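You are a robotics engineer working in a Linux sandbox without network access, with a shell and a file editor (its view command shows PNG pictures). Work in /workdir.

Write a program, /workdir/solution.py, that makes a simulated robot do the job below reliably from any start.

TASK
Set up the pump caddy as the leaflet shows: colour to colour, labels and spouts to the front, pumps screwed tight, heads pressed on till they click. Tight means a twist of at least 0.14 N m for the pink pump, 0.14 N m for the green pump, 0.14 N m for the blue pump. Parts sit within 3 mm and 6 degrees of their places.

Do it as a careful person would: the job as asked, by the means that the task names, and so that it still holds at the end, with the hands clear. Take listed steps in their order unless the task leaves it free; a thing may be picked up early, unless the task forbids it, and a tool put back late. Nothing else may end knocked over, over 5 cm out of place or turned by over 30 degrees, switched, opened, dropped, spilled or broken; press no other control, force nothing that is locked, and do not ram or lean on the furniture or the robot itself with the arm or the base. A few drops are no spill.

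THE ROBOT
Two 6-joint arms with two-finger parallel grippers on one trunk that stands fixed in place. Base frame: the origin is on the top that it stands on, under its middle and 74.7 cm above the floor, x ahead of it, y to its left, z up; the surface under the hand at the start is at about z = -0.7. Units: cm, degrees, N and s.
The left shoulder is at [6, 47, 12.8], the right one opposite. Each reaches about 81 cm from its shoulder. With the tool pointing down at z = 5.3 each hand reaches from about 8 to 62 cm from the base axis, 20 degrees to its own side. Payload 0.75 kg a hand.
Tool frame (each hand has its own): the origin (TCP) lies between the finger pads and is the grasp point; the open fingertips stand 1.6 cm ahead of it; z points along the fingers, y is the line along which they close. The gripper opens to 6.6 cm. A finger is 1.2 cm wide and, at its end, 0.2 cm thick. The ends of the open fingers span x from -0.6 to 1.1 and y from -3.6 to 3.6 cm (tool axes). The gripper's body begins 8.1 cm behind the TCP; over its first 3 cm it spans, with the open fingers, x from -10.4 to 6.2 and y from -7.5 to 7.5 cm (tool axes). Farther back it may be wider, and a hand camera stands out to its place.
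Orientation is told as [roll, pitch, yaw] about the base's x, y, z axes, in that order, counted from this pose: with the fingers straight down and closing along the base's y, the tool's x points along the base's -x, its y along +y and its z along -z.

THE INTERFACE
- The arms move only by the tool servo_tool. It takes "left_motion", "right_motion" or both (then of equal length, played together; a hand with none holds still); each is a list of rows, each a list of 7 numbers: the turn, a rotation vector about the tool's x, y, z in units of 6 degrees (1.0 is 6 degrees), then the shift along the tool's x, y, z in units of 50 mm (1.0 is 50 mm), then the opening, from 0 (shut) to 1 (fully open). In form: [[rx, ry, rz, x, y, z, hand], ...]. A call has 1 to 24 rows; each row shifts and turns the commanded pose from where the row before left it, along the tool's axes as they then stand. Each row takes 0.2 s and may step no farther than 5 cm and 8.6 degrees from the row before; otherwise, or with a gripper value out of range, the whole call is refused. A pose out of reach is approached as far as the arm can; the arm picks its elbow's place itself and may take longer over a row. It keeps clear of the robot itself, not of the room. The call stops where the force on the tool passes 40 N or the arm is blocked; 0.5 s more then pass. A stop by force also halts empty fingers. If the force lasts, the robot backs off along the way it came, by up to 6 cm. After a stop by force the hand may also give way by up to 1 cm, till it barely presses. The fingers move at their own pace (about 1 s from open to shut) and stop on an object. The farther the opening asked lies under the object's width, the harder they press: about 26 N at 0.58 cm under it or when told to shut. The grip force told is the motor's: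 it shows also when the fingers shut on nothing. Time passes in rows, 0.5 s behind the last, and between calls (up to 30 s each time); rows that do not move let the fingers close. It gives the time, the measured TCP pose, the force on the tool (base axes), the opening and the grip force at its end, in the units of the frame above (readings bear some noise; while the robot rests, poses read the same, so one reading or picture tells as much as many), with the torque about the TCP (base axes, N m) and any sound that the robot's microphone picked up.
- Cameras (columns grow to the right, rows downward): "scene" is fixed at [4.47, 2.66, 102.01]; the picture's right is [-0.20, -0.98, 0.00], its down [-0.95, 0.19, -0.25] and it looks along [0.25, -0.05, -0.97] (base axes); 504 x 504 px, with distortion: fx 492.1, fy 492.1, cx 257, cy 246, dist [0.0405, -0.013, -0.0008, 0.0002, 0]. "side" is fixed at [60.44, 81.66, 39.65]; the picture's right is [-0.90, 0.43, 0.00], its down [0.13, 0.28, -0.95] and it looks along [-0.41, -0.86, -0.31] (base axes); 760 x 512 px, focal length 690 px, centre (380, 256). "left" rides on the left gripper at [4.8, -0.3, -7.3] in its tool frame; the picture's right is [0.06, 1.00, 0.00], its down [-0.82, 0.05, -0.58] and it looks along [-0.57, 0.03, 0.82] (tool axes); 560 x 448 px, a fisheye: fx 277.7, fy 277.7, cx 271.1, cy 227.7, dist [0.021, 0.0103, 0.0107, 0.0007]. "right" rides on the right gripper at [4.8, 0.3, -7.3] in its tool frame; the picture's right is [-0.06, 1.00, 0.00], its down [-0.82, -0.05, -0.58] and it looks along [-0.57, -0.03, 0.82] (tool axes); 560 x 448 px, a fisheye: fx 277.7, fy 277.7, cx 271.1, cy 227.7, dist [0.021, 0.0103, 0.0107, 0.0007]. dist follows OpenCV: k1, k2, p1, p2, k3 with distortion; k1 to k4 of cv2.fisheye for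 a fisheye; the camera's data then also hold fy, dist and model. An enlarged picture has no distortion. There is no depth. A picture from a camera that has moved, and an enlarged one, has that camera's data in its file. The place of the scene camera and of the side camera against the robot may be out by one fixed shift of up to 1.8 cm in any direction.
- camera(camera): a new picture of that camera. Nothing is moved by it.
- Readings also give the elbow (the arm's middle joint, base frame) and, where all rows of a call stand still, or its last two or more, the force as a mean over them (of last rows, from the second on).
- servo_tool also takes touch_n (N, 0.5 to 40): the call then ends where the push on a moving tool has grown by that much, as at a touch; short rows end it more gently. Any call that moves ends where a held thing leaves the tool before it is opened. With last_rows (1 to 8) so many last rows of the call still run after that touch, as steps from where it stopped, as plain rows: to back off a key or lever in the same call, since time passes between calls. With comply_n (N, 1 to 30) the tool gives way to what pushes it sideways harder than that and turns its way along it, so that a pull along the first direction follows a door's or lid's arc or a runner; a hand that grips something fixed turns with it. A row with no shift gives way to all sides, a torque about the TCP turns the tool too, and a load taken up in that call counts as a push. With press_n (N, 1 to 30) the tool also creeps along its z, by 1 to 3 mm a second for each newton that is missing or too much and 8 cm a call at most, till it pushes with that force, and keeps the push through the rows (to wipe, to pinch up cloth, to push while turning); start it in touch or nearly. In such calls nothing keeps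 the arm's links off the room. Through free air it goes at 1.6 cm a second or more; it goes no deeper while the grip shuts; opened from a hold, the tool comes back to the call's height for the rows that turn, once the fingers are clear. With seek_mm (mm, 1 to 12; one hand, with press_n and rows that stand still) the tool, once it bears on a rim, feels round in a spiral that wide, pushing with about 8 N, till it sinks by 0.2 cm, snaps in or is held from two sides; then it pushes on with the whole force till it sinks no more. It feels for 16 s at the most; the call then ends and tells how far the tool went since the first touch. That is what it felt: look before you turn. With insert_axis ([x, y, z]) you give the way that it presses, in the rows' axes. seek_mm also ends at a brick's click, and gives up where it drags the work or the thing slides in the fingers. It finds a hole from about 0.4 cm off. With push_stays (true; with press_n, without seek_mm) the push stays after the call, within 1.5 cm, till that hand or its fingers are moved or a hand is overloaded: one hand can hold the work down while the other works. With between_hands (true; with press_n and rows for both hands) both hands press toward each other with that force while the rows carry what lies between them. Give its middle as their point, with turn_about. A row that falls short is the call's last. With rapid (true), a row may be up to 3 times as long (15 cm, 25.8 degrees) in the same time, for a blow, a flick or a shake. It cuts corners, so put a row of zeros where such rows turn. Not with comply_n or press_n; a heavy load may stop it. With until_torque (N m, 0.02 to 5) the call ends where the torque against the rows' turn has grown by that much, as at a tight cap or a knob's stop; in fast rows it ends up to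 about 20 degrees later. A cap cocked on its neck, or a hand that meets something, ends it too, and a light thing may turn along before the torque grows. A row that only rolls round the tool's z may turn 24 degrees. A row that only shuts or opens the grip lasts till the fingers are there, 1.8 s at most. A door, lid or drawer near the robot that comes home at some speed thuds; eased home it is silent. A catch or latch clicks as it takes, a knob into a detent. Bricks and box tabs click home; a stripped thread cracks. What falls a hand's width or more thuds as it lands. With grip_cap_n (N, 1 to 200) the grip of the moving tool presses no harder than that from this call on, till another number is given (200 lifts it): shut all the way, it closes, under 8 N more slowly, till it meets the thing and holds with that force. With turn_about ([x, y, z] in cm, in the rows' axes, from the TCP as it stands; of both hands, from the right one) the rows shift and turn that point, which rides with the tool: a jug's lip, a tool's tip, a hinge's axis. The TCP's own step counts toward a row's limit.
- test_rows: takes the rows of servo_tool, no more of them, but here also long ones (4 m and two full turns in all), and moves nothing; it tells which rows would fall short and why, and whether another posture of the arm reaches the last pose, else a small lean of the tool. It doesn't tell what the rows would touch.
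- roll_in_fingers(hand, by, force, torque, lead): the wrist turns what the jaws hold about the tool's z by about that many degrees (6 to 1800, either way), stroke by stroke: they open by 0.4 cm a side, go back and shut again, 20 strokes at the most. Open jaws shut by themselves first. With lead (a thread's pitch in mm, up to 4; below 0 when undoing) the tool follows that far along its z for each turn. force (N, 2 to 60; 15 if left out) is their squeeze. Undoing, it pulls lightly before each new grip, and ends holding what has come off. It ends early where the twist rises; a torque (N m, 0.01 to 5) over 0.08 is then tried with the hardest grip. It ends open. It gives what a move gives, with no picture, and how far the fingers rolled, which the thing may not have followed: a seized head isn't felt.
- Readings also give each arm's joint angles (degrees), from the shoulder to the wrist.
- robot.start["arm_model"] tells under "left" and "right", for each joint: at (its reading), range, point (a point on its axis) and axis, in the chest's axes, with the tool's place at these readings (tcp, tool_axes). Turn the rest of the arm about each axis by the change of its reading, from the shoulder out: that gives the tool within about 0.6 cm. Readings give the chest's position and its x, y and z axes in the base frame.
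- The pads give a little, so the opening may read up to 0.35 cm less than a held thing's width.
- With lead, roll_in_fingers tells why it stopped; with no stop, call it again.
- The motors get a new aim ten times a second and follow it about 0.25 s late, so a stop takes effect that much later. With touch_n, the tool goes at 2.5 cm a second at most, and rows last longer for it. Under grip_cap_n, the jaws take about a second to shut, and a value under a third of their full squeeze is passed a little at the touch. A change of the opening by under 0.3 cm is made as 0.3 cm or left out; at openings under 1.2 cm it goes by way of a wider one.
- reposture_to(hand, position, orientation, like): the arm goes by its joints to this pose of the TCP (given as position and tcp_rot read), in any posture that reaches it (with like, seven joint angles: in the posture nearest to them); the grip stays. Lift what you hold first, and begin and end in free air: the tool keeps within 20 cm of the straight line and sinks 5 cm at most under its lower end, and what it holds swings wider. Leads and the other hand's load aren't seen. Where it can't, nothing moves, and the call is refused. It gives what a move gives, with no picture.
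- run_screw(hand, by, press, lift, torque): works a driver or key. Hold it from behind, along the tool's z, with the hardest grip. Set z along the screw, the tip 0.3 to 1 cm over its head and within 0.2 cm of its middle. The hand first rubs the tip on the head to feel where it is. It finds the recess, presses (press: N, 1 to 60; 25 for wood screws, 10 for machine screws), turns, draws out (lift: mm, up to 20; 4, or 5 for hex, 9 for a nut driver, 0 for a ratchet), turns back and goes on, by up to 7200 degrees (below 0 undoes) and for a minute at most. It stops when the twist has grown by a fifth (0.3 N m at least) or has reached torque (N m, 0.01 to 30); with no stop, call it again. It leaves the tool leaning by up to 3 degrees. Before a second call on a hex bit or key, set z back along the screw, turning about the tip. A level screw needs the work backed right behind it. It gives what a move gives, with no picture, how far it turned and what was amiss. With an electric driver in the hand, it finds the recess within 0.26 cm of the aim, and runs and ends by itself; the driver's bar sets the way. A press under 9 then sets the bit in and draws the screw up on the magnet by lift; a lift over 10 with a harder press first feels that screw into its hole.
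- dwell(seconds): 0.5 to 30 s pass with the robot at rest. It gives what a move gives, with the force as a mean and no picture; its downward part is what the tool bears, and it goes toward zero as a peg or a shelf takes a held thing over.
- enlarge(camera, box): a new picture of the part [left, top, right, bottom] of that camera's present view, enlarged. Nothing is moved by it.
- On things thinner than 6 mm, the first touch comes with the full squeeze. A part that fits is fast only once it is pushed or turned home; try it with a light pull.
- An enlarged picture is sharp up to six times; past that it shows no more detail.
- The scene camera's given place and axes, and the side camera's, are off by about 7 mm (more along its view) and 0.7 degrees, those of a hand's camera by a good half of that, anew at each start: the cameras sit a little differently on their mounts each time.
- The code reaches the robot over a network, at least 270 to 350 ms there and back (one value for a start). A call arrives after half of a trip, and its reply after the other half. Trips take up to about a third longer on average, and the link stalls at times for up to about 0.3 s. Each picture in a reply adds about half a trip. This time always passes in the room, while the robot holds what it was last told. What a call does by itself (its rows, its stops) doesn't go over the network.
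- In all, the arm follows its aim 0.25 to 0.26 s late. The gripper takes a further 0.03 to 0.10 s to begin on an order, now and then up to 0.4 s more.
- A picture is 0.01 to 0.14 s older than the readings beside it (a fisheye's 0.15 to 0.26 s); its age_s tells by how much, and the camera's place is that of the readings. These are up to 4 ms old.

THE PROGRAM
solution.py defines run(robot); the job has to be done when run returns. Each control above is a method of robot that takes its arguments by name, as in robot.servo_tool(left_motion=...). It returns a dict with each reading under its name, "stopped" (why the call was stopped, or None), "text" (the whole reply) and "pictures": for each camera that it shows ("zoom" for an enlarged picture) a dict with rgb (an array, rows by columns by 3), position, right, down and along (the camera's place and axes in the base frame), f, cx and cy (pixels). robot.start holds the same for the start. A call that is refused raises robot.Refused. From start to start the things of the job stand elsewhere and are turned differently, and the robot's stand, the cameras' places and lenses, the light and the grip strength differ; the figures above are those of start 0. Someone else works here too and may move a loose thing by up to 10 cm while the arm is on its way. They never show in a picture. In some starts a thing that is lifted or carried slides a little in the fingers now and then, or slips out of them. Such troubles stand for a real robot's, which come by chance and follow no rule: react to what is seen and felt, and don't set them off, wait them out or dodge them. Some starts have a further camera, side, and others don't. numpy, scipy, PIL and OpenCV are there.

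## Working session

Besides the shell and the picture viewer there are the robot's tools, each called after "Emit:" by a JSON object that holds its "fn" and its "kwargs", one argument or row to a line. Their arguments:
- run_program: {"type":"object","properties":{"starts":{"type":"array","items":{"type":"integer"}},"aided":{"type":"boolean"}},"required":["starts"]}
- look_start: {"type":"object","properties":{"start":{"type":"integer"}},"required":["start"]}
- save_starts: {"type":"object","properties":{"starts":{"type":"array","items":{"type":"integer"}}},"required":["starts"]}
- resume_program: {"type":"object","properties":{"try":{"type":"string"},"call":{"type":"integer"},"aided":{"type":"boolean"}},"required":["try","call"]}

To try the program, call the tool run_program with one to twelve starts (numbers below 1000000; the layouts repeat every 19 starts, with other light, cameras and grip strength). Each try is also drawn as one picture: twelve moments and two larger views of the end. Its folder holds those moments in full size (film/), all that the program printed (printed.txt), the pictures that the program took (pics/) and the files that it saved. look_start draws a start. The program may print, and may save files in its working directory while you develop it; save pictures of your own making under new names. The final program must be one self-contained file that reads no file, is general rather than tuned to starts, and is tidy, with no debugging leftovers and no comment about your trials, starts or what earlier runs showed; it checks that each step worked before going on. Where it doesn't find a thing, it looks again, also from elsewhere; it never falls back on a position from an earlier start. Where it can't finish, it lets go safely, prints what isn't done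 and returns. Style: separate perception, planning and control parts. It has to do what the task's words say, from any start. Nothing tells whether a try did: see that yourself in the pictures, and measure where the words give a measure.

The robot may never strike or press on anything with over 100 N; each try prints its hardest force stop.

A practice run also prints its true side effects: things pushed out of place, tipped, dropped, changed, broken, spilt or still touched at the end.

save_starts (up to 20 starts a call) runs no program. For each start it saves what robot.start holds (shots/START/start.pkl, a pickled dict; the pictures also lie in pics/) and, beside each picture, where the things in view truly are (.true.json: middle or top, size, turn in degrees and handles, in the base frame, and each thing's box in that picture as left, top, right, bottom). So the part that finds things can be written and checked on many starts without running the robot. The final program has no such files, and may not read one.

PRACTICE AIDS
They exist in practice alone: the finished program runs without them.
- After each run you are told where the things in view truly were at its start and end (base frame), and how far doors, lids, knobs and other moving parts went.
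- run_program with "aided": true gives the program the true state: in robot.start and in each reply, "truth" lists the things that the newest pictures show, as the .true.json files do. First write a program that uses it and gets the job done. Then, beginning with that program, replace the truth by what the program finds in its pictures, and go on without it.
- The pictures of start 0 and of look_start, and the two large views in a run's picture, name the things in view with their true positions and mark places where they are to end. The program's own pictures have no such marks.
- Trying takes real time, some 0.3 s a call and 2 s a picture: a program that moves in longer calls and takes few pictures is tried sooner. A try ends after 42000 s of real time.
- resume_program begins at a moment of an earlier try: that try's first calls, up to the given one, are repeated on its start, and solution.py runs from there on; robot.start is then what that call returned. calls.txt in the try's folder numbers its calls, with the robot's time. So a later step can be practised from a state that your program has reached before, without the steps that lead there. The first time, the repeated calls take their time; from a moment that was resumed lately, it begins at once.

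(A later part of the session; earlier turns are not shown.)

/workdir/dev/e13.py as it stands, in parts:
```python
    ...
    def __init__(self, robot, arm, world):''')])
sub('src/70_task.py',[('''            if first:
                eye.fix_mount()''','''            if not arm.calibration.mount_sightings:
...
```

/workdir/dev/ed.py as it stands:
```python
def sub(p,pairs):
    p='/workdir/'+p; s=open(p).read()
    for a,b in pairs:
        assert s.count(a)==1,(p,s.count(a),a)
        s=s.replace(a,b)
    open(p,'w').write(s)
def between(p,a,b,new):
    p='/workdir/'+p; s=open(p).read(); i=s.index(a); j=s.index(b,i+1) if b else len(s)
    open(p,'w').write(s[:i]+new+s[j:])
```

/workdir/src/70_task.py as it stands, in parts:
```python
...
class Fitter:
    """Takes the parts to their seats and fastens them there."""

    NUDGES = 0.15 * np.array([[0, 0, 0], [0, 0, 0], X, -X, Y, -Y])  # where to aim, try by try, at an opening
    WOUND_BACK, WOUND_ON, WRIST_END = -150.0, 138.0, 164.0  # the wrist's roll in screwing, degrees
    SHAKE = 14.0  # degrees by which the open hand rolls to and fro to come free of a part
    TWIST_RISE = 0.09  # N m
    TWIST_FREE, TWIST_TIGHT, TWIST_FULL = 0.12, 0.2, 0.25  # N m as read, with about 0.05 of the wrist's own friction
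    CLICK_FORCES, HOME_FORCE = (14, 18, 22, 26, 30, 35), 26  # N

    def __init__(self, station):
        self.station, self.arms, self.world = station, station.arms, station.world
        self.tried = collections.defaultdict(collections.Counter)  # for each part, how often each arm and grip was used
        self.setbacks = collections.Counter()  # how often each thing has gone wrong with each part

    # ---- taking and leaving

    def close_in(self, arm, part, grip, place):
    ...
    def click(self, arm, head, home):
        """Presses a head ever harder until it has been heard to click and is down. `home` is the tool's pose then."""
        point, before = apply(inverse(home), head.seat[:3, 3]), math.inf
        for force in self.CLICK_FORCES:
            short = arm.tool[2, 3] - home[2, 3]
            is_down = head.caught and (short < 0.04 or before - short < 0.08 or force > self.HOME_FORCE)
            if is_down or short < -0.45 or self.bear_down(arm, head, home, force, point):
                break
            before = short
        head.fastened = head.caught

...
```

```bash
cd /workdir && sed -n 196,219p runs/038_start458/log.txt | cut -c1-170; echo ...; sed -n 234,275p runs/038_start458/log.txt | grep -E "inspect|examine|LEG" | cut -c1-170
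```

```text
[128 259] fix left sup 0.79 n 32 [ 0.00 -0.00 -0.01 -0.02  0.04 -0.04]
[128 259] measure green bottle sup 0.80 n 94 [ 0.01 -0.09  0.00 -0.10  0.02 -0.29] at [-21.29  -9.70   0.04]
[128 259] measure green bottle sup 0.80 n 94 [ 0.02 -0.08 -0.00 -0.09  0.03 -0.71] at [-21.28  -9.70   0.04]
[128 259] green bottle side 2 coloured 0.00 facing 0.50
[128 259] green bottle side 3 coloured 1.00 facing 0.55
[128 259] LEG green bottle left lean -15 at [ 0.00  0.00  7.40] cost 0.52 True [ 0.00  2.65  0.80]
[131 268] fix left sup 0.75 n 2 [ 0.00  0.01  0.00  0.01 -0.00  0.01]
[131 268] measure green bottle sup 0.87 n 109 [ 0.03 -0.04 -0.00 -0.18 -0.18  0.05] at [-21.26  -9.74   0.04]
[133 270] fix left sup 0.73 n 2 [-0.00 -0.00 -0.00 -0.00  0.00  0.00]
[133 270] measure green bottle sup 0.90 n 120 [ 0.03  0.01  0.02 -0.12 -0.10  0.10] at [-21.23  -9.73   0.06]
[134 273] push left [ 0.04 -0.15  0.01 -0.21 -0.17  0.12] F [0.5, -1.2, 4.4] w 6.46
[135 275] push left [ 0.01 -0.12  0.04  0.22 -0.05 -0.12] F [2.3, -1.3, 4.0] w 6.46
[137 278] settled 2 [ 0.09 -0.08  0.08  0.28 -0.20 -0.21]
[138 280] gripped green bottle 4.66 32.1
[139 280] measure green bottle sup 0.87 n 166 [-0.05 -0.26 -0.07 -0.66 -0.81  0.02] at [-21.29  -9.98   0.01]
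[139 280] fix left sup 0.00 n 0 [-0.00 -0.00 -0.00 -0.00  0.00 -0.00]
[143 290] measure green bottle sup 0.94 n 165 [ 0.00 -0.12 -0.50 -0.78 -0.10  0.29] at [-0.03  2.32  4.83]
[143 290] fix left sup 0.89 n 76 [ 0.01 -0.01  0.00  0.02  0.00 -0.04]
[145 292] measure green bottle sup 0.79 n 139 [ 0.08 -0.03 -0.00 -0.17 -0.48 -0.35] at [ 0.05  2.63  4.53]
[145 292] measure green bottle sup 0.72 n 125 [ 0.11 -0.07  0.01 -0.39 -0.77 -1.26] at [ 0.08  2.58  4.54]
[145 292] fix left sup 0.86 n 81 [-0.02 -0.00  0.01  0.03  0.05  0.01]
[149 298] settled 3 [-0.05 -0.00 -0.05 -0.04  0.25 -0.03]
[150 300] push left [-0.12 -0.07 -0.38 -0.14  0.31  0.08] F [2.1, -2.6, 1.4] w 4.66
[151 302] press 4 left [ 0.07 -0.03  0.03  0.09 -0.50  0.26] F [-2.5, 0.1, -0.8] give [-0.02  0.50  0.35 -0.92  0.28  0.00] 
...
[172 335] inspect trough True True False (array([-0.11, -3.38,  2.64]), '179.9')
[172 335] inspect blue bottle True True False (array([ 7.20,  2.85,  0.73]), '0.3')
[174 338] examine green bottle (array([ 0.03,  2.75,  0.93]), array([-0.01,  0.01,  1.00]))
[181 357] LEG pink bottle left lean 0 at [ 0.00  0.00  7.40] cost 0.01 True [-7.20  2.65  0.80]
```

```bash
cd /workdir/dev && python3 - <<'EOF'
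from ed import *
sub('src/70_task.py',[
("    CLICK_FORCES, HOME_FORCE = (14, 18, 22, 26, 30, 35), 26  # N\n",
 "    # Forces (N) on a head, each with how high it has to stand to be pressed so hard once it has clicked.\n"
 "    CLICK_STEPS = ((14, 0.04), (18, 0.04), (22, 0.04), (26, 0.12), (30, math.inf), (35, math.inf))\n"),
("        for force in self.CLICK_FORCES:\n","        for force, gap in self.CLICK_STEPS:\n"),
("(short < 0.04 or before - short < 0.08 or force > self.HOME_FORCE)","(short < gap or before - short < 0.08)"),
])
EOF
cd /workdir && python3 dev/final.py && diff solution.py bak/solution_037.py; grep -c "HOME_FORCE\|CLICK_FORCES" solution.py; python3 -c "import solution" && cp solution.py bak/solution_039.py
```

```text
lines 2728 leftovers []
long []
unused ['_']
 unused in turn_told_by {'points'}
 unused in steady {'place'}
 unused in shows_to {'eye', 'others'}
 unused in look_round {'eye'}
2381,2382c2381
<     # Forces (N) on a head, each with how high it has to stand to be pressed so hard once it has clicked.
<     CLICK_STEPS = ((14, 0.04), (18, 0.04), (22, 0.04), (26, 0.12), (30, math.inf), (35, math.inf))
---
>     CLICK_FORCES, HOME_FORCE = (14, 18, 22, 26, 30, 35), 26  # N
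2551c2550
<         for force, gap in self.CLICK_STEPS:
---
>         for force in self.CLICK_FORCES:
2553c2552
<             is_down = head.caught and (short < gap or before - short < 0.08)
---
>             is_down = head.caught and (short < 0.04 or before - short < 0.08 or force > self.HOME_FORCE)
0
```

Emit:
{"fn": "run_program", "kwargs": {
  "starts": [468,469,470,471,472,473,474,475,476,477,478,479],
  "aided": false
}}

```text
start 468: the program ran to its end; ended at 1149 s after 622 calls; force stops 0; side effects: none; picture: runs/039_start468/film.png
truly, at the start (base frame, cm): pink shampoo bottle middle [50.6, 20.2, 5.7], turned 33.0 degrees; green conditioner bottle middle [21.4, 17.0, 5.7], turned -12.0 degrees; blue body wash bottle middle [46.3, 5.9, 5.7], turned -61.0 degrees; drip trough middle [45.9, -7.4, 1.4], turned 67.0 degrees; pink pump middle [23.8, -31.4, 6.6], turned -96.0 degrees; pink pump head middle [29.9, -24.5, 1.6], turned 140.0 degrees; green pump middle [37.7, -32.8, 6.6], turned -96.0 degrees; green pump head middle [23.1, -23.3, 1.6], turned -96.0 degrees; blue pump middle [30.8, -32.1, 6.6], turned -96.0 degrees; blue pump head middle [37.0, -24.7, 1.6], turned -96.0 degrees; pink coupling middle [40.5, 40.6, 1.2], turned -104.0 degrees; inlet block middle [52.1, 37.2, 4.3], turned -96.0 degrees; blue coupling middle [31.1, 41.5, 1.2], turned -104.0 degrees; dosing pump middle [53.0, 59.2, 5.9], turned -96.0 degrees; orange coupling middle [35.2, 35.0, 1.2], turned -104.0 degrees; green coupling middle [25.9, 36.0, 1.2], turned -104.0 degrees
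truly, at the end (base frame, cm): pink shampoo bottle middle [32.5, 0.6, 6.5], turned -96.0 degrees; green conditioner bottle middle [31.9, -6.6, 6.5], turned -97.0 degrees; blue body wash bottle middle [31.2, -13.7, 6.5], turned -97.0 degrees; drip trough middle [25.9, -6.0, 4.0], turned 84.0 degrees; pink pump middle [32.5, 0.6, 8.3], turned -78.0 degrees; pink pump head middle [31.0, 0.8, 13.9], turned -95.0 degrees; green pump middle [31.9, -6.6, 8.3], turned -79.0 degrees; green pump head middle [30.4, -6.5, 13.9], turned -95.0 degrees; blue pump middle [31.2, -13.7, 8.3], turned -51.0 degrees; blue pump head middle [29.7, -13.6, 13.9], turned -95.0 degrees; blue pyjama shorts middle [27.0, -67.3, 2.8], its own corners (two of the hem, then the upper outer ends) [[25.5, -72.0, -0.4], [37.3, -72.5, -0.4], [39.8, -61.8, 0.0], [25.2, -57.8, -0.2]], the middle of its top edge [34.9, -65.9, -0.4], 19% lying open; blue coupling middle [31.1, 41.5, 1.2], turned -104.0 degrees; green coupling middle [25.9, 36.0, 1.2], turned -104.0 degrees; pink coupling middle [40.5, 40.6, 1.2], turned -104.0 degrees; orange coupling middle [35.2, 35.0, 1.2], turned -104.0 degrees; dosing pump middle [53.0, 59.2, 5.9], turned -96.0 degrees
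The pump caddy is set up. Twist read on the pumps: pink 0.27, green 0.25, blue 0.28 N m.

start 469: the program ran to its end; ended at 1033 s after 562 calls; force stops 0; side effects: none; picture: runs/039_start469/film.png
truly, at the start (base frame, cm): pink shampoo bottle middle [12.4, 13.8, 4.7], turned -119.0 degrees; green conditioner bottle middle [39.8, 17.0, 5.6], turned -2.0 degrees; blue body wash bottle middle [35.8, 8.9, 5.6], turned -44.0 degrees; drip trough middle [36.9, -14.9, 1.4], turned -86.0 degrees; pink pump middle [14.9, -32.9, 6.6], turned -104.0 degrees; pink pump head middle [22.2, -26.5, 1.5], turned -104.0 degrees; green pump middle [28.4, -36.4, 6.6], turned -104.0 degrees; green pump head middle [15.4, -24.8, 1.5], turned -104.0 degrees; blue pump middle [21.7, -34.7, 6.6], turned -104.0 degrees; blue pump head middle [29.0, -28.2, 1.5], turned -104.0 degrees; blue coupling middle [32.9, 38.0, 1.2], turned -112.0 degrees; pink coupling middle [42.0, 35.8, 1.2], turned -112.0 degrees; dosing pump middle [57.1, 52.3, 5.8], turned -104.0 degrees; orange coupling middle [36.0, 31.1, 1.2], turned -112.0 degrees; inlet block middle [53.0, 30.7, 4.3], turned -104.0 degrees; green coupling middle [26.9, 33.4, 1.2], turned -112.0 degrees
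truly, at the end (base frame, cm): pink shampoo bottle middle [28.2, -2.7, 6.4], turned -106.0 degrees; green conditioner bottle middle [26.5, -9.7, 6.4], turned -104.0 degrees; blue body wash bottle middle [24.7, -16.6, 6.4], turned -106.0 degrees; drip trough middle [20.6, -8.0, 4.0], turned -104.0 degrees; pink pump middle [28.2, -2.7, 8.2], turned -59.0 degrees; pink pump head middle [26.8, -2.3, 13.9], turned -104.0 degrees; green pump middle [26.5, -9.7, 8.2], turned -70.0 degrees; green pump head middle [25.1, -9.4, 13.9], turned -101.0 degrees; blue pump middle [24.7, -16.6, 8.2], turned -66.0 degrees; blue pump head middle [23.2, -16.2, 13.8], turned -103.0 degrees; blue pyjama shorts middle [12.7, -68.9, 2.7], its own corners (two of the hem, then the upper outer ends) [[10.6, -73.3, -0.4], [22.2, -75.6, -0.4], [26.2, -65.4, -0.1], [12.3, -59.2, -0.2]], the middle of its top edge [20.7, -68.7, -0.4], 19% lying open; green coupling middle [26.9, 33.4, 1.2], turned -112.0 degrees; pink coupling middle [42.0, 35.8, 1.2], turned -112.0 degrees; orange coupling middle [36.0, 31.1, 1.2], turned -112.0 degrees; dosing pump middle [57.1, 52.3, 5.8], turned -104.0 degrees; doser work board middle [56.3, 54.1, 2.4], turned -104.0 degrees
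The pump caddy is set up. Twist read on the pumps: pink 0.31, green 0.25, blue 0.33 N m.

start 470: the program ran to its end; ended at 1208 s after 633 calls; force stops 0; side effects: none; picture: runs/039_start470/film.png
truly, at the start (base frame, cm): pink shampoo bottle middle [12.9, 17.7, 1.5], turned 133.0 degrees; green conditioner bottle middle [36.3, 27.4, 5.2], turned -176.0 degrees; blue body wash bottle middle [45.5, 28.4, 5.2], turned -60.0 degrees; drip trough middle [47.5, -7.9, 0.9], turned -90.0 degrees; pink pump middle [24.3, -25.8, 6.1], turned -93.0 degrees; pink pump head middle [30.2, -18.1, 1.1], turned -93.0 degrees; green pump middle [38.3, -26.4, 6.1], turned -93.0 degrees; green pump head middle [21.3, -19.0, 1.1], turned -55.0 degrees; blue pump middle [31.3, -26.1, 6.1], turned -93.0 degrees; blue pump head middle [37.2, -18.4, 1.1], turned -93.0 degrees; pump caddy middle [28.4, -0.5, 1.7], turned -93.0 degrees; caddy work board middle [44.4, -1.2, 3.7], turned -93.0 degrees; caddy leaflet middle [61.5, 4.1, 13.2], turned -93.0 degrees; orange coupling middle [32.2, 41.2, 0.7], turned -101.0 degrees; green coupling middle [22.8, 41.6, 0.7], turned -101.0 degrees; inlet block middle [48.9, 44.2, 3.8], turned -93.0 degrees
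truly, at the end (base frame, cm): pink shampoo bottle middle [31.3, 6.5, 6.0], turned -93.0 degrees; green conditioner bottle middle [31.1, -0.7, 6.0], turned -93.0 degrees; blue body wash bottle middle [30.7, -7.8, 6.0], turned -94.0 degrees; drip trough middle [24.9, -0.3, 3.5], turned -93.0 degrees; pink pump middle [31.3, 6.5, 7.8], turned -67.0 degrees; pink pump head middle [29.9, 6.6, 13.5], turned -92.0 degrees; green pump middle [31.1, -0.7, 7.8], turned -64.0 degrees; green pump head middle [29.6, -0.6, 13.5], turned -92.0 degrees; blue pump middle [30.7, -7.8, 7.8], turned -70.0 degrees; blue pump head middle [29.2, -7.7, 13.5], turned -92.0 degrees; blue pyjama shorts middle [29.4, -61.5, 2.3], its own corners (two of the hem, then the upper outer ends) [[28.2, -66.2, -0.9], [40.0, -66.1, -0.9], [41.9, -55.3, -0.5], [27.1, -52.1, -0.7]], the middle of its top edge [37.2, -59.7, -0.8], 19% lying open; blue coupling middle [27.8, 47.4, 0.7], turned -101.0 degrees; pink coupling middle [37.2, 46.9, 0.7], turned -101.0 degrees; green coupling middle [22.8, 41.6, 0.7], turned -101.0 degrees; orange coupling middle [32.2, 41.2, 0.7], turned -101.0 degrees; dosing pump middle [48.6, 66.2, 5.4], turned -93.0 degrees
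The pump caddy is set up. Twist read on the pumps: pink 0.27, green 0.30, blue 0.26 N m.

start 471: the program ran to its end; ended at 1006 s after 559 calls; force stops 1, the hardest at 40 N; side effects: none; picture: runs/039_start471/film.png
truly, at the start (base frame, cm): pink shampoo bottle middle [42.6, 5.3, 5.7], turned 132.0 degrees; green conditioner bottle middle [40.9, 17.7, 5.7], turned 51.0 degrees; blue body wash bottle middle [20.9, 19.4, 5.7], turned -69.0 degrees; drip trough middle [39.6, -21.3, 1.5], turned -110.0 degrees; pink pump middle [16.0, -33.1, 6.7], turned -99.0 degrees; pink pump head middle [22.7, -26.1, 1.6], turned -99.0 degrees; green pump middle [29.8, -35.3, 6.7], turned -99.0 degrees; green pump head middle [15.8, -25.0, 1.6], turned -99.0 degrees; blue pump middle [22.9, -34.2, 6.7], turned -99.0 degrees; blue pump head middle [29.6, -27.2, 1.6], turned -99.0 degrees; dosing pump middle [50.7, 55.5, 5.9], turned -99.0 degrees; pink coupling middle [37.1, 37.7, 1.3], turned -107.0 degrees; inlet block middle [48.4, 33.6, 4.4], turned -99.0 degrees; blue coupling middle [27.8, 39.2, 1.3], turned -107.0 degrees; doser work board middle [49.7, 57.2, 2.5], turned -99.0 degrees; orange coupling middle [31.5, 32.5, 1.3], turned -107.0 degrees
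truly, at the end (base frame, cm): pink shampoo bottle middle [26.6, -1.7, 6.5], turned -100.0 degrees; green conditioner bottle middle [25.6, -8.8, 6.5], turned -100.0 degrees; blue body wash bottle middle [24.3, -16.0, 6.5], turned -100.0 degrees; drip trough middle [19.5, -7.8, 4.1], turned -99.0 degrees; pink pump middle [26.6, -1.7, 8.3], turned -72.0 degrees; pink pump head middle [25.2, -1.5, 14.0], turned -99.0 degrees; green pump middle [25.6, -8.8, 8.3], turned -62.0 degrees; green pump head middle [24.1, -8.6, 14.0], turned -100.0 degrees; blue pump middle [24.3, -16.0, 8.3], turned -37.0 degrees; blue pump head middle [22.9, -15.7, 14.0], turned -99.0 degrees; blue pyjama shorts middle [17.1, -69.1, 2.9], its own corners (two of the hem, then the upper outer ends) [[15.3, -73.7, -0.3], [27.0, -75.0, -0.3], [30.1, -64.4, 0.0], [15.8, -59.5, -0.1]], the middle of its top edge [25.0, -68.2, -0.3], 19% lying open; blue coupling middle [27.8, 39.2, 1.3], turned -107.0 degrees; dosing pump middle [50.7, 55.5, 5.9], turned -99.0 degrees; pink coupling middle [37.1, 37.7, 1.3], turned -107.0 degrees; green coupling middle [22.2, 34.0, 1.3], turned -107.0 degrees; orange coupling middle [31.5, 32.5, 1.3], turned -107.0 degrees
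The pump caddy is set up. Twist read on the pumps: pink 0.26, green 0.32, blue 0.26 N m.

start 472: the program ran to its end; ended at 1062 s after 581 calls; force stops 0; side effects: none; picture: runs/039_start472/film.png
truly, at the start (base frame, cm): pink shampoo bottle middle [46.3, 19.4, 5.4], turned -174.0 degrees; green conditioner bottle middle [43.4, 9.2, 5.4], turned -144.0 degrees; blue body wash bottle middle [28.9, 9.3, 5.4], turned 141.0 degrees; drip trough middle [41.5, -7.8, 1.1], turned 105.0 degrees; pink pump middle [21.5, -32.4, 6.3], turned -99.0 degrees; pink pump head middle [28.3, -25.4, 1.3], turned -99.0 degrees; green pump middle [35.4, -34.7, 6.3], turned -99.0 degrees; green pump head middle [21.4, -24.3, 1.3], turned -99.0 degrees; blue pump middle [28.4, -33.5, 6.3], turned -99.0 degrees; blue pump head middle [36.9, -28.0, 1.3], turned 74.0 degrees; blue coupling middle [33.7, 39.8, 0.9], turned -107.0 degrees; pink coupling middle [42.9, 38.3, 0.9], turned -107.0 degrees; orange coupling middle [37.3, 33.2, 0.9], turned -107.0 degrees; dosing pump middle [56.6, 56.1, 5.6], turned -99.0 degrees; inlet block middle [54.3, 34.2, 4.0], turned -99.0 degrees; green coupling middle [28.1, 34.7, 0.9], turned -107.0 degrees
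truly, at the end (base frame, cm): pink shampoo bottle middle [32.4, -1.1, 6.2], turned -99.0 degrees; green conditioner bottle middle [31.2, -8.2, 6.2], turned -101.0 degrees; blue body wash bottle middle [30.1, -15.4, 6.2], turned -99.0 degrees; drip trough middle [25.2, -7.1, 3.7], turned 81.0 degrees; pink pump middle [32.4, -1.1, 8.0], turned -70.0 degrees; pink pump head middle [31.0, -0.8, 13.7], turned -99.0 degrees; green pump middle [31.2, -8.2, 8.0], turned -87.0 degrees; green pump head middle [29.7, -7.9, 13.7], turned -99.0 degrees; blue pump middle [30.1, -15.4, 8.0], turned -79.0 degrees; blue pump head middle [28.6, -15.1, 13.7], turned -100.0 degrees; blue pyjama shorts middle [22.4, -68.4, 2.5], its own corners (two of the hem, then the upper outer ends) [[20.6, -73.0, -0.6], [32.4, -74.3, -0.6], [35.5, -63.8, -0.3], [21.2, -58.8, -0.5]], the middle of its top edge [30.3, -67.6, -0.6], 19% lying open; blue coupling middle [33.7, 39.8, 0.9], turned -107.0 degrees; green coupling middle [28.1, 34.7, 0.9], turned -107.0 degrees; pink coupling middle [42.9, 38.3, 0.9], turned -107.0 degrees; orange coupling middle [37.3, 33.2, 0.9], turned -107.0 degrees; dosing pump middle [56.6, 56.1, 5.6], turned -99.0 degrees
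Setback: the trough is not where it was.
The pump caddy is set up. Twist read on the pumps: pink 0.30, green 0.25, blue 0.26 N m.

start 473: the program ran to its end; ended at 1246 s after 651 calls; force stops 0; side effects: none; picture: runs/039_start473/film.png
truly, at the start (base frame, cm): pink shampoo bottle middle [33.9, 20.1, 5.5], turned 11.0 degrees; green conditioner bottle middle [25.0, 27.9, 5.5], turned -19.0 degrees; blue body wash bottle middle [11.3, 26.2, 1.8], turned -25.0 degrees; drip trough middle [47.2, 1.0, 1.3], turned 82.0 degrees; pink pump middle [28.5, -23.5, 6.5], turned -88.0 degrees; pink pump head middle [33.8, -15.3, 1.4], turned -88.0 degrees; green pump middle [42.5, -23.1, 6.5], turned -88.0 degrees; green pump head middle [26.8, -15.5, 1.4], turned -88.0 degrees; blue pump middle [35.5, -23.3, 6.5], turned -88.0 degrees; blue pump head middle [40.8, -15.1, 1.4], turned -88.0 degrees; pump caddy middle [30.8, 2.1, 2.1], turned -88.0 degrees; caddy work board middle [46.8, 2.5, 4.0], turned -88.0 degrees; caddy leaflet middle [63.5, 9.0, 13.5], turned -88.0 degrees; orange coupling middle [31.5, 43.9, 1.1], turned -96.0 degrees; green coupling middle [22.1, 43.6, 1.1], turned -96.0 degrees; inlet block middle [48.0, 48.1, 4.2], turned -88.0 degrees
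truly, at the end (base frame, cm): pink shampoo bottle middle [33.2, 9.3, 6.3], turned -89.0 degrees; green conditioner bottle middle [33.5, 2.2, 6.3], turned -89.0 degrees; blue body wash bottle middle [33.6, -5.0, 6.3], turned -91.0 degrees; drip trough middle [27.4, 1.9, 3.9], turned 92.0 degrees; pink pump middle [33.2, 9.3, 8.1], turned -104.0 degrees; pink pump head middle [31.8, 9.3, 13.8], turned -89.0 degrees; green pump middle [33.5, 2.2, 8.1], turned -68.0 degrees; green pump head middle [32.0, 2.2, 13.8], turned -89.0 degrees; blue pump middle [33.6, -5.0, 8.1], turned -64.0 degrees; blue pump head middle [32.1, -5.1, 13.8], turned -88.0 degrees; blue pyjama shorts middle [36.2, -58.7, 2.7], its own corners (two of the hem, then the upper outer ends) [[35.3, -63.5, -0.5], [47.1, -62.6, -0.5], [48.2, -51.6, -0.2], [33.2, -49.5, -0.3]], the middle of its top edge [43.8, -56.3, -0.5], 19% lying open; blue coupling middle [26.7, 49.8, 1.1], turned -96.0 degrees; pink coupling middle [36.1, 50.0, 1.1], turned -96.0 degrees; green coupling middle [22.1, 43.6, 1.1], turned -96.0 degrees; orange coupling middle [31.5, 43.9, 1.1], turned -96.0 degrees; inlet block middle [48.0, 48.1, 4.2], turned -88.0 degrees
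The pump caddy is set up. Twist read on the pumps: pink 0.26, green 0.31, blue 0.31 N m.

start 474: the program ran to its end; ended at 1167 s after 619 calls; force stops 0; side effects: none; picture: runs/039_start474/film.png
truly, at the start (base frame, cm): pink shampoo bottle middle [24.4, 18.6, 6.1], turned 1.0 degrees; green conditioner bottle middle [19.3, 10.6, 6.1], turned -37.0 degrees; blue body wash bottle middle [47.1, 17.3, 6.1], turned 89.0 degrees; drip trough middle [44.0, -22.6, 1.9], turned -95.0 degrees; pink pump middle [20.1, -33.3, 7.1], turned -95.0 degrees; pink pump head middle [26.3, -25.9, 2.0], turned -95.0 degrees; green pump middle [34.0, -34.6, 7.1], turned -95.0 degrees; green pump head middle [19.4, -25.2, 2.0], turned -95.0 degrees; blue pump middle [27.0, -34.0, 7.1], turned -95.0 degrees; blue pump head middle [33.3, -26.5, 2.0], turned -95.0 degrees; pump caddy middle [25.5, -8.2, 2.7], turned -95.0 degrees; caddy work board middle [41.4, -9.7, 4.6], turned -95.0 degrees; caddy leaflet middle [58.8, -5.4, 14.1], turned -95.0 degrees; orange coupling middle [31.4, 33.2, 1.7], turned -104.0 degrees; green coupling middle [22.0, 34.1, 1.7], turned -104.0 degrees; inlet block middle [48.2, 35.3, 4.8], turned -95.0 degrees
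truly, at the end (base frame, cm): pink shampoo bottle middle [28.7, -1.3, 6.9], turned -97.0 degrees; green conditioner bottle middle [28.0, -8.5, 6.9], turned -98.0 degrees; blue body wash bottle middle [27.3, -15.7, 6.9], turned -96.0 degrees; drip trough middle [22.1, -7.8, 4.5], turned -95.0 degrees; pink pump middle [28.7, -1.3, 8.7], turned -83.0 degrees; pink pump head middle [27.2, -1.2, 14.4], turned -96.0 degrees; green pump middle [28.0, -8.5, 8.7], turned -79.0 degrees; green pump head middle [26.6, -8.3, 14.4], turned -96.0 degrees; blue pump middle [27.3, -15.7, 8.7], turned -73.0 degrees; blue pump head middle [25.9, -15.5, 14.5], turned -96.0 degrees; blue pyjama shorts middle [23.4, -69.2, 3.3], its own corners (two of the hem, then the upper outer ends) [[21.9, -73.8, 0.1], [33.7, -74.4, 0.1], [36.1, -63.7, 0.4], [21.5, -59.7, 0.3]], the middle of its top edge [31.2, -67.8, 0.1], 19% lying open; blue coupling middle [27.3, 39.6, 1.7], turned -104.0 degrees; dosing pump middle [49.1, 57.4, 6.3], turned -95.0 degrees; pink coupling middle [36.6, 38.7, 1.7], turned -104.0 degrees; green coupling middle [22.0, 34.1, 1.7], turned -104.0 degrees; orange coupling middle [31.4, 33.2, 1.7], turned -104.0 degrees
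Setback: the pink bottle does not sit right.
The pump caddy is set up. Twist read on the pumps: pink 0.31, green 0.27, blue 0.30 N m.

start 475: the program ran to its end; ended at 1167 s after 634 calls; force stops 0; side effects: none; picture: runs/039_start475/film.png
truly, at the start (base frame, cm): pink shampoo bottle middle [31.1, 24.8, 5.4], turned -28.0 degrees; green conditioner bottle middle [39.6, 11.2, 5.4], turned -67.0 degrees; blue body wash bottle middle [42.5, 31.8, 2.6], turned 99.0 degrees; drip trough middle [43.8, -5.8, 1.2], turned -99.0 degrees; pink pump middle [22.7, -28.5, 6.4], turned -99.0 degrees; pink pump head middle [29.3, -21.4, 1.3], turned -99.0 degrees; green pump middle [36.5, -30.5, 6.4], turned -99.0 degrees; green pump head middle [22.4, -20.3, 1.3], turned -99.0 degrees; blue pump middle [29.6, -29.5, 6.4], turned -99.0 degrees; blue pump head middle [36.2, -22.4, 1.3], turned -99.0 degrees; pump caddy middle [29.4, -3.7, 2.0], turned -99.0 degrees; caddy work board middle [45.2, -6.1, 3.9], turned -99.0 degrees; caddy leaflet middle [62.8, -2.6, 13.4], turned -99.0 degrees; orange coupling middle [37.5, 37.3, 1.0], turned -106.0 degrees; green coupling middle [28.2, 38.7, 1.0], turned -106.0 degrees; inlet block middle [54.4, 38.6, 4.1], turned -99.0 degrees
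truly, at the end (base frame, cm): pink shampoo bottle middle [33.1, 3.1, 6.2], turned -101.0 degrees; green conditioner bottle middle [32.0, -4.1, 6.2], turned -101.0 degrees; blue body wash bottle middle [30.9, -11.2, 6.2], turned -101.0 degrees; drip trough middle [26.0, -3.2, 3.8], turned -98.0 degrees; pink pump middle [33.1, 3.1, 8.0], turned -94.0 degrees; pink pump head middle [31.6, 3.3, 13.7], turned -98.0 degrees; green pump middle [32.0, -4.1, 8.0], turned -63.0 degrees; green pump head middle [30.5, -3.9, 13.7], turned -98.0 degrees; blue pump middle [30.9, -11.2, 8.0], turned -42.0 degrees; blue pump head middle [29.5, -11.0, 13.7], turned -99.0 degrees; blue pyjama shorts middle [24.1, -64.5, 2.6], its own corners (two of the hem, then the upper outer ends) [[22.4, -69.0, -0.6], [34.1, -70.2, -0.6], [37.1, -59.6, -0.3], [22.7, -54.9, -0.4]], the middle of its top edge [32.0, -63.5, -0.6], 19% lying open; blue coupling middle [33.7, 43.9, 1.0], turned -107.0 degrees; green coupling middle [28.2, 38.7, 1.0], turned -107.0 degrees; pink coupling middle [43.0, 42.5, 1.0], turned -107.0 degrees; orange coupling middle [37.5, 37.3, 1.0], turned -107.0 degrees; dosing pump middle [56.4, 60.5, 5.6], turned -99.0 degrees
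The pump caddy is set up. Twist read on the pumps: pink 0.30, green 0.29, blue 0.30 N m.

start 476: the program ran to its end; ended at 1096 s after 581 calls; force stops 0; side effects: none; picture: runs/039_start476/film.png
truly, at the start (base frame, cm): pink shampoo bottle middle [38.1, -11.4, 6.1], turned -149.0 degrees; green conditioner bottle middle [9.0, 14.1, 5.2], turned -112.0 degrees; blue body wash bottle middle [35.8, 30.9, 3.3], turned -22.0 degrees; drip trough middle [39.5, 2.1, 1.8], turned 57.0 degrees; pink pump middle [19.5, -31.0, 7.0], turned -94.0 degrees; pink pump head middle [25.5, -23.4, 2.0], turned -94.0 degrees; green pump middle [33.5, -31.9, 7.0], turned -94.0 degrees; green pump head middle [18.5, -23.0, 2.0], turned -94.0 degrees; blue pump middle [26.5, -31.5, 7.0], turned -94.0 degrees; blue pump head middle [32.5, -23.9, 2.0], turned -94.0 degrees; pump caddy middle [24.1, -5.8, 2.6], turned -94.0 degrees; caddy work board middle [40.1, -6.8, 4.6], turned -94.0 degrees; caddy leaflet middle [57.3, -1.9, 14.1], turned -94.0 degrees; blue pyjama shorts middle [23.9, -66.8, 3.2], its own corners (two of the hem, then the upper outer ends) [[22.6, -71.5, 0.1], [34.4, -71.7, 0.1], [36.5, -60.9, 0.4], [21.7, -57.4, 0.2]], the middle of its top edge [31.7, -65.2, 0.1], 19% lying open; orange coupling middle [28.7, 35.8, 1.6], turned -102.0 degrees; green coupling middle [19.3, 36.4, 1.6], turned -102.0 degrees
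truly, at the end (base frame, cm): pink shampoo bottle middle [27.2, 1.2, 6.9], turned -96.0 degrees; green conditioner bottle middle [26.7, -6.0, 6.9], turned -96.0 degrees; blue body wash bottle middle [26.2, -13.1, 6.9], turned -95.0 degrees; drip trough middle [20.7, -5.6, 4.4], turned 86.0 degrees; pink pump middle [27.2, 1.2, 8.7], turned -84.0 degrees; pink pump head middle [25.7, 1.3, 14.4], turned -94.0 degrees; green pump middle [26.7, -6.0, 8.7], turned -100.0 degrees; green pump head middle [25.2, -5.9, 14.4], turned -94.0 degrees; blue pump middle [26.2, -13.1, 8.7], turned -76.0 degrees; blue pump head middle [24.7, -13.0, 14.4], turned -94.0 degrees; blue pyjama shorts middle [23.9, -66.8, 3.2], its own corners (two of the hem, then the upper outer ends) [[22.6, -71.5, 0.1], [34.4, -71.7, 0.1], [36.5, -60.9, 0.4], [21.7, -57.4, 0.2]], the middle of its top edge [31.7, -65.2, 0.1], 19% lying open; blue coupling middle [24.4, 42.0, 1.6], turned -102.0 degrees; dosing pump middle [45.7, 60.5, 6.3], turned -94.0 degrees; pink coupling middle [33.8, 41.4, 1.6], turned -102.0 degrees; orange coupling middle [28.7, 35.8, 1.6], turned -102.0 degrees; green coupling middle [19.3, 36.4, 1.6], turned -102.0 degrees
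The pump caddy is set up. Twist read on the pumps: pink 0.30, green 0.27, blue 0.30 N m.

start 477: the program ran to its end; ended at 1088 s after 602 calls; force stops 0; side effects: none; picture: runs/039_start477/film.png
truly, at the start (base frame, cm): pink shampoo bottle middle [49.3, 18.7, 6.0], turned 6.0 degrees; green conditioner bottle middle [20.2, 16.7, 6.0], turned 150.0 degrees; blue body wash bottle middle [41.4, 16.6, 6.0], turned 76.0 degrees; drip trough middle [42.8, -6.3, 1.7], turned -94.0 degrees; pink pump middle [23.5, -30.4, 6.9], turned -94.0 degrees; pink pump head middle [29.6, -22.9, 1.9], turned -94.0 degrees; green pump middle [37.5, -31.5, 6.9], turned -94.0 degrees; green pump head middle [22.6, -22.4, 1.9], turned -94.0 degrees; blue pump middle [30.5, -31.0, 6.9], turned -94.0 degrees; blue pump head middle [38.1, -21.4, 1.9], turned 134.0 degrees; pump caddy middle [28.4, -5.2, 2.5], turned -94.0 degrees; caddy work board middle [44.3, -6.4, 4.5], turned -94.0 degrees; caddy leaflet middle [61.6, -1.7, 14.0], turned -94.0 degrees; orange coupling middle [33.4, 36.2, 1.5], turned -102.0 degrees; green coupling middle [24.0, 36.9, 1.5], turned -102.0 degrees; blue pyjama shorts middle [27.6, -66.3, 3.1], its own corners (two of the hem, then the upper outer ends) [[26.2, -70.9, -0.1], [38.0, -71.2, 0.0], [40.2, -60.5, 0.3], [25.5, -56.8, 0.1]], the middle of its top edge [35.4, -64.7, 0.0], 19% lying open
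truly, at the end (base frame, cm): pink shampoo bottle middle [31.5, 1.7, 6.8], turned -95.0 degrees; green conditioner bottle middle [31.0, -5.4, 6.8], turned -97.0 degrees; blue body wash bottle middle [30.4, -12.6, 6.8], turned -96.0 degrees; drip trough middle [24.9, -5.0, 4.3], turned -94.0 degrees; pink pump middle [31.5, 1.7, 8.6], turned -85.0 degrees; pink pump head middle [30.0, 1.8, 14.3], turned -95.0 degrees; green pump middle [31.0, -5.4, 8.6], turned -63.0 degrees; green pump head middle [29.5, -5.3, 14.3], turned -94.0 degrees; blue pump middle [30.4, -12.6, 8.6], turned -67.0 degrees; blue pump head middle [28.9, -12.5, 14.3], turned -94.0 degrees; blue pyjama shorts middle [27.6, -66.3, 3.1], its own corners (two of the hem, then the upper outer ends) [[26.2, -70.9, -0.1], [38.0, -71.2, 0.0], [40.2, -60.5, 0.3], [25.5, -56.8, 0.1]], the middle of its top edge [35.4, -64.7, 0.0], 19% lying open; blue coupling middle [29.2, 42.6, 1.5], turned -102.0 degrees; pink coupling middle [38.5, 41.9, 1.5], turned -102.0 degrees; green coupling middle [24.0, 36.9, 1.5], turned -102.0 degrees; dosing pump middle [50.6, 60.8, 6.2], turned -94.0 degrees; orange coupling middle [33.4, 36.2, 1.5], turned -102.0 degrees
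The pump caddy is set up. Twist read on the pumps: pink 0.27, green 0.28, blue 0.28 N m.

start 478: the program ran to its end; ended at 1148 s after 630 calls; force stops 0; side effects: none; picture: runs/039_start478/film.png
truly, at the start (base frame, cm): pink shampoo bottle middle [13.3, 18.5, 4.9], turned 164.0 degrees; green conditioner bottle middle [43.5, -5.1, 5.8], turned 44.0 degrees; blue body wash bottle middle [44.0, 27.1, 5.8], turned -84.0 degrees; drip trough middle [42.9, 12.1, 1.6], turned 89.0 degrees; pink pump middle [24.8, -27.8, 6.8], turned -91.0 degrees; pink pump head middle [29.7, -18.1, 1.7], turned 156.0 degrees; green pump middle [38.8, -27.9, 6.8], turned -91.0 degrees; green pump head middle [23.4, -19.8, 1.7], turned -91.0 degrees; blue pump middle [31.8, -27.8, 6.8], turned -91.0 degrees; blue pump head middle [37.4, -19.9, 1.7], turned -91.0 degrees; pump caddy middle [28.1, -2.3, 2.4], turned -91.0 degrees; caddy work board middle [44.1, -2.5, 4.3], turned -91.0 degrees; caddy leaflet middle [61.0, 3.4, 13.8], turned -91.0 degrees; orange coupling middle [30.4, 39.4, 1.4], turned -99.0 degrees; green coupling middle [21.0, 39.5, 1.4], turned -99.0 degrees; inlet block middle [47.0, 43.0, 4.5], turned -91.0 degrees
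truly, at the end (base frame, cm): pink shampoo bottle middle [30.8, 4.9, 6.6], turned -92.0 degrees; green conditioner bottle middle [30.7, -2.4, 6.6], turned -91.0 degrees; blue body wash bottle middle [30.7, -9.5, 6.6], turned -90.0 degrees; drip trough middle [24.7, -2.2, 4.2], turned 89.0 degrees; pink pump middle [30.8, 4.9, 8.4], turned -97.0 degrees; pink pump head middle [29.3, 4.9, 14.1], turned -91.0 degrees; green pump middle [30.7, -2.4, 8.4], turned -59.0 degrees; green pump head middle [29.2, -2.4, 14.2], turned -91.0 degrees; blue pump middle [30.7, -9.5, 8.4], turned -71.0 degrees; blue pump head middle [29.2, -9.5, 14.1], turned -91.0 degrees; blue pyjama shorts middle [31.2, -63.2, 3.0], its own corners (two of the hem, then the upper outer ends) [[30.1, -68.0, -0.2], [42.0, -67.5, -0.2], [43.4, -56.7, 0.1], [28.5, -53.9, 0.0]], the middle of its top edge [38.9, -61.2, -0.2], 19% lying open; blue coupling middle [25.7, 45.5, 1.4], turned -99.0 degrees; pink coupling middle [35.1, 45.4, 1.4], turned -99.0 degrees; dosing pump middle [45.9, 65.0, 6.0], turned -91.0 degrees; green coupling middle [21.0, 39.5, 1.4], turned -99.0 degrees; orange coupling middle [30.4, 39.4, 1.4], turned -99.0 degrees
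The pump caddy is set up. Twist read on the pumps: pink 0.41, green 0.26, blue 0.30 N m.

start 479: the program ran to its end; ended at 1870 s after 888 calls; force stops 0; side effects: none; picture: runs/039_start479/film.png
truly, at the start (base frame, cm): pink shampoo bottle middle [44.0, 30.8, 6.0], turned -133.0 degrees; green conditioner bottle middle [23.8, 29.1, 6.0], turned -144.0 degrees; blue body wash bottle middle [41.2, 16.8, 6.0], turned 163.0 degrees; drip trough middle [45.6, -3.9, 1.8], turned 132.0 degrees; pink pump middle [29.4, -25.3, 7.0], turned -87.0 degrees; pink pump head middle [34.2, -18.8, 1.9], turned 12.0 degrees; green pump middle [43.4, -24.5, 7.0], turned -87.0 degrees; green pump head middle [27.5, -17.4, 1.9], turned -87.0 degrees; blue pump middle [36.4, -24.9, 7.0], turned -87.0 degrees; blue pump head middle [41.5, -16.6, 1.9], turned -87.0 degrees; pump caddy middle [31.1, 0.3, 2.6], turned -87.0 degrees; caddy work board middle [47.0, 1.2, 4.5], turned -87.0 degrees; caddy leaflet middle [63.6, 8.1, 14.0], turned -87.0 degrees; orange coupling middle [30.7, 42.1, 1.6], turned -95.0 degrees; green coupling middle [21.3, 41.6, 1.6], turned -95.0 degrees; inlet block middle [47.0, 46.8, 4.7], turned -87.0 degrees
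truly, at the end (base frame, cm): pink shampoo bottle middle [33.3, 7.6, 6.8], turned -89.0 degrees; green conditioner bottle middle [33.6, 0.5, 6.8], turned -87.0 degrees; blue body wash bottle middle [34.0, -6.7, 6.8], turned -89.0 degrees; drip trough middle [27.7, 0.0, 4.4], turned 93.0 degrees; pink pump middle [33.3, 7.6, 8.6], turned -93.0 degrees; pink pump head middle [30.4, -23.4, 1.9], turned -2.0 degrees; green pump middle [33.6, 0.5, 8.6], turned 117.0 degrees; green pump head middle [32.1, 0.5, 14.3], turned -87.0 degrees; blue pump middle [34.0, -6.7, 8.6], turned -47.0 degrees; blue pump head middle [32.5, -6.8, 14.3], turned -87.0 degrees; blue coupling middle [25.7, 47.9, 1.6], turned -95.0 degrees; blue pyjama shorts middle [38.0, -60.3, 3.2], its own corners (two of the hem, then the upper outer ends) [[37.2, -65.1, 0.0], [49.0, -63.9, 0.0], [49.8, -52.9, 0.3], [34.7, -51.2, 0.2]], the middle of its top edge [45.5, -57.7, 0.0], 19% lying open; pink coupling middle [35.1, 48.4, 1.6], turned -95.0 degrees; orange coupling middle [30.7, 42.1, 1.6], turned -95.0 degrees; green coupling middle [21.3, 41.6, 1.6], turned -95.0 degrees; dosing pump middle [44.6, 68.7, 6.2], turned -87.0 degrees
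Setback: the pink head is not where it was.
Setback: no arm can bring the pink head to its place.
Setback: no arm can bring the pink head to its place.
Setback: no arm can bring the pink head to its place.
Setback: the green bottle is not where it was.
Setback: the green bottle does not go in.
Setback: no arm can bring the pink head to its place.
Setback: no arm can bring the pink head to its place.
Not done: pink head.
```

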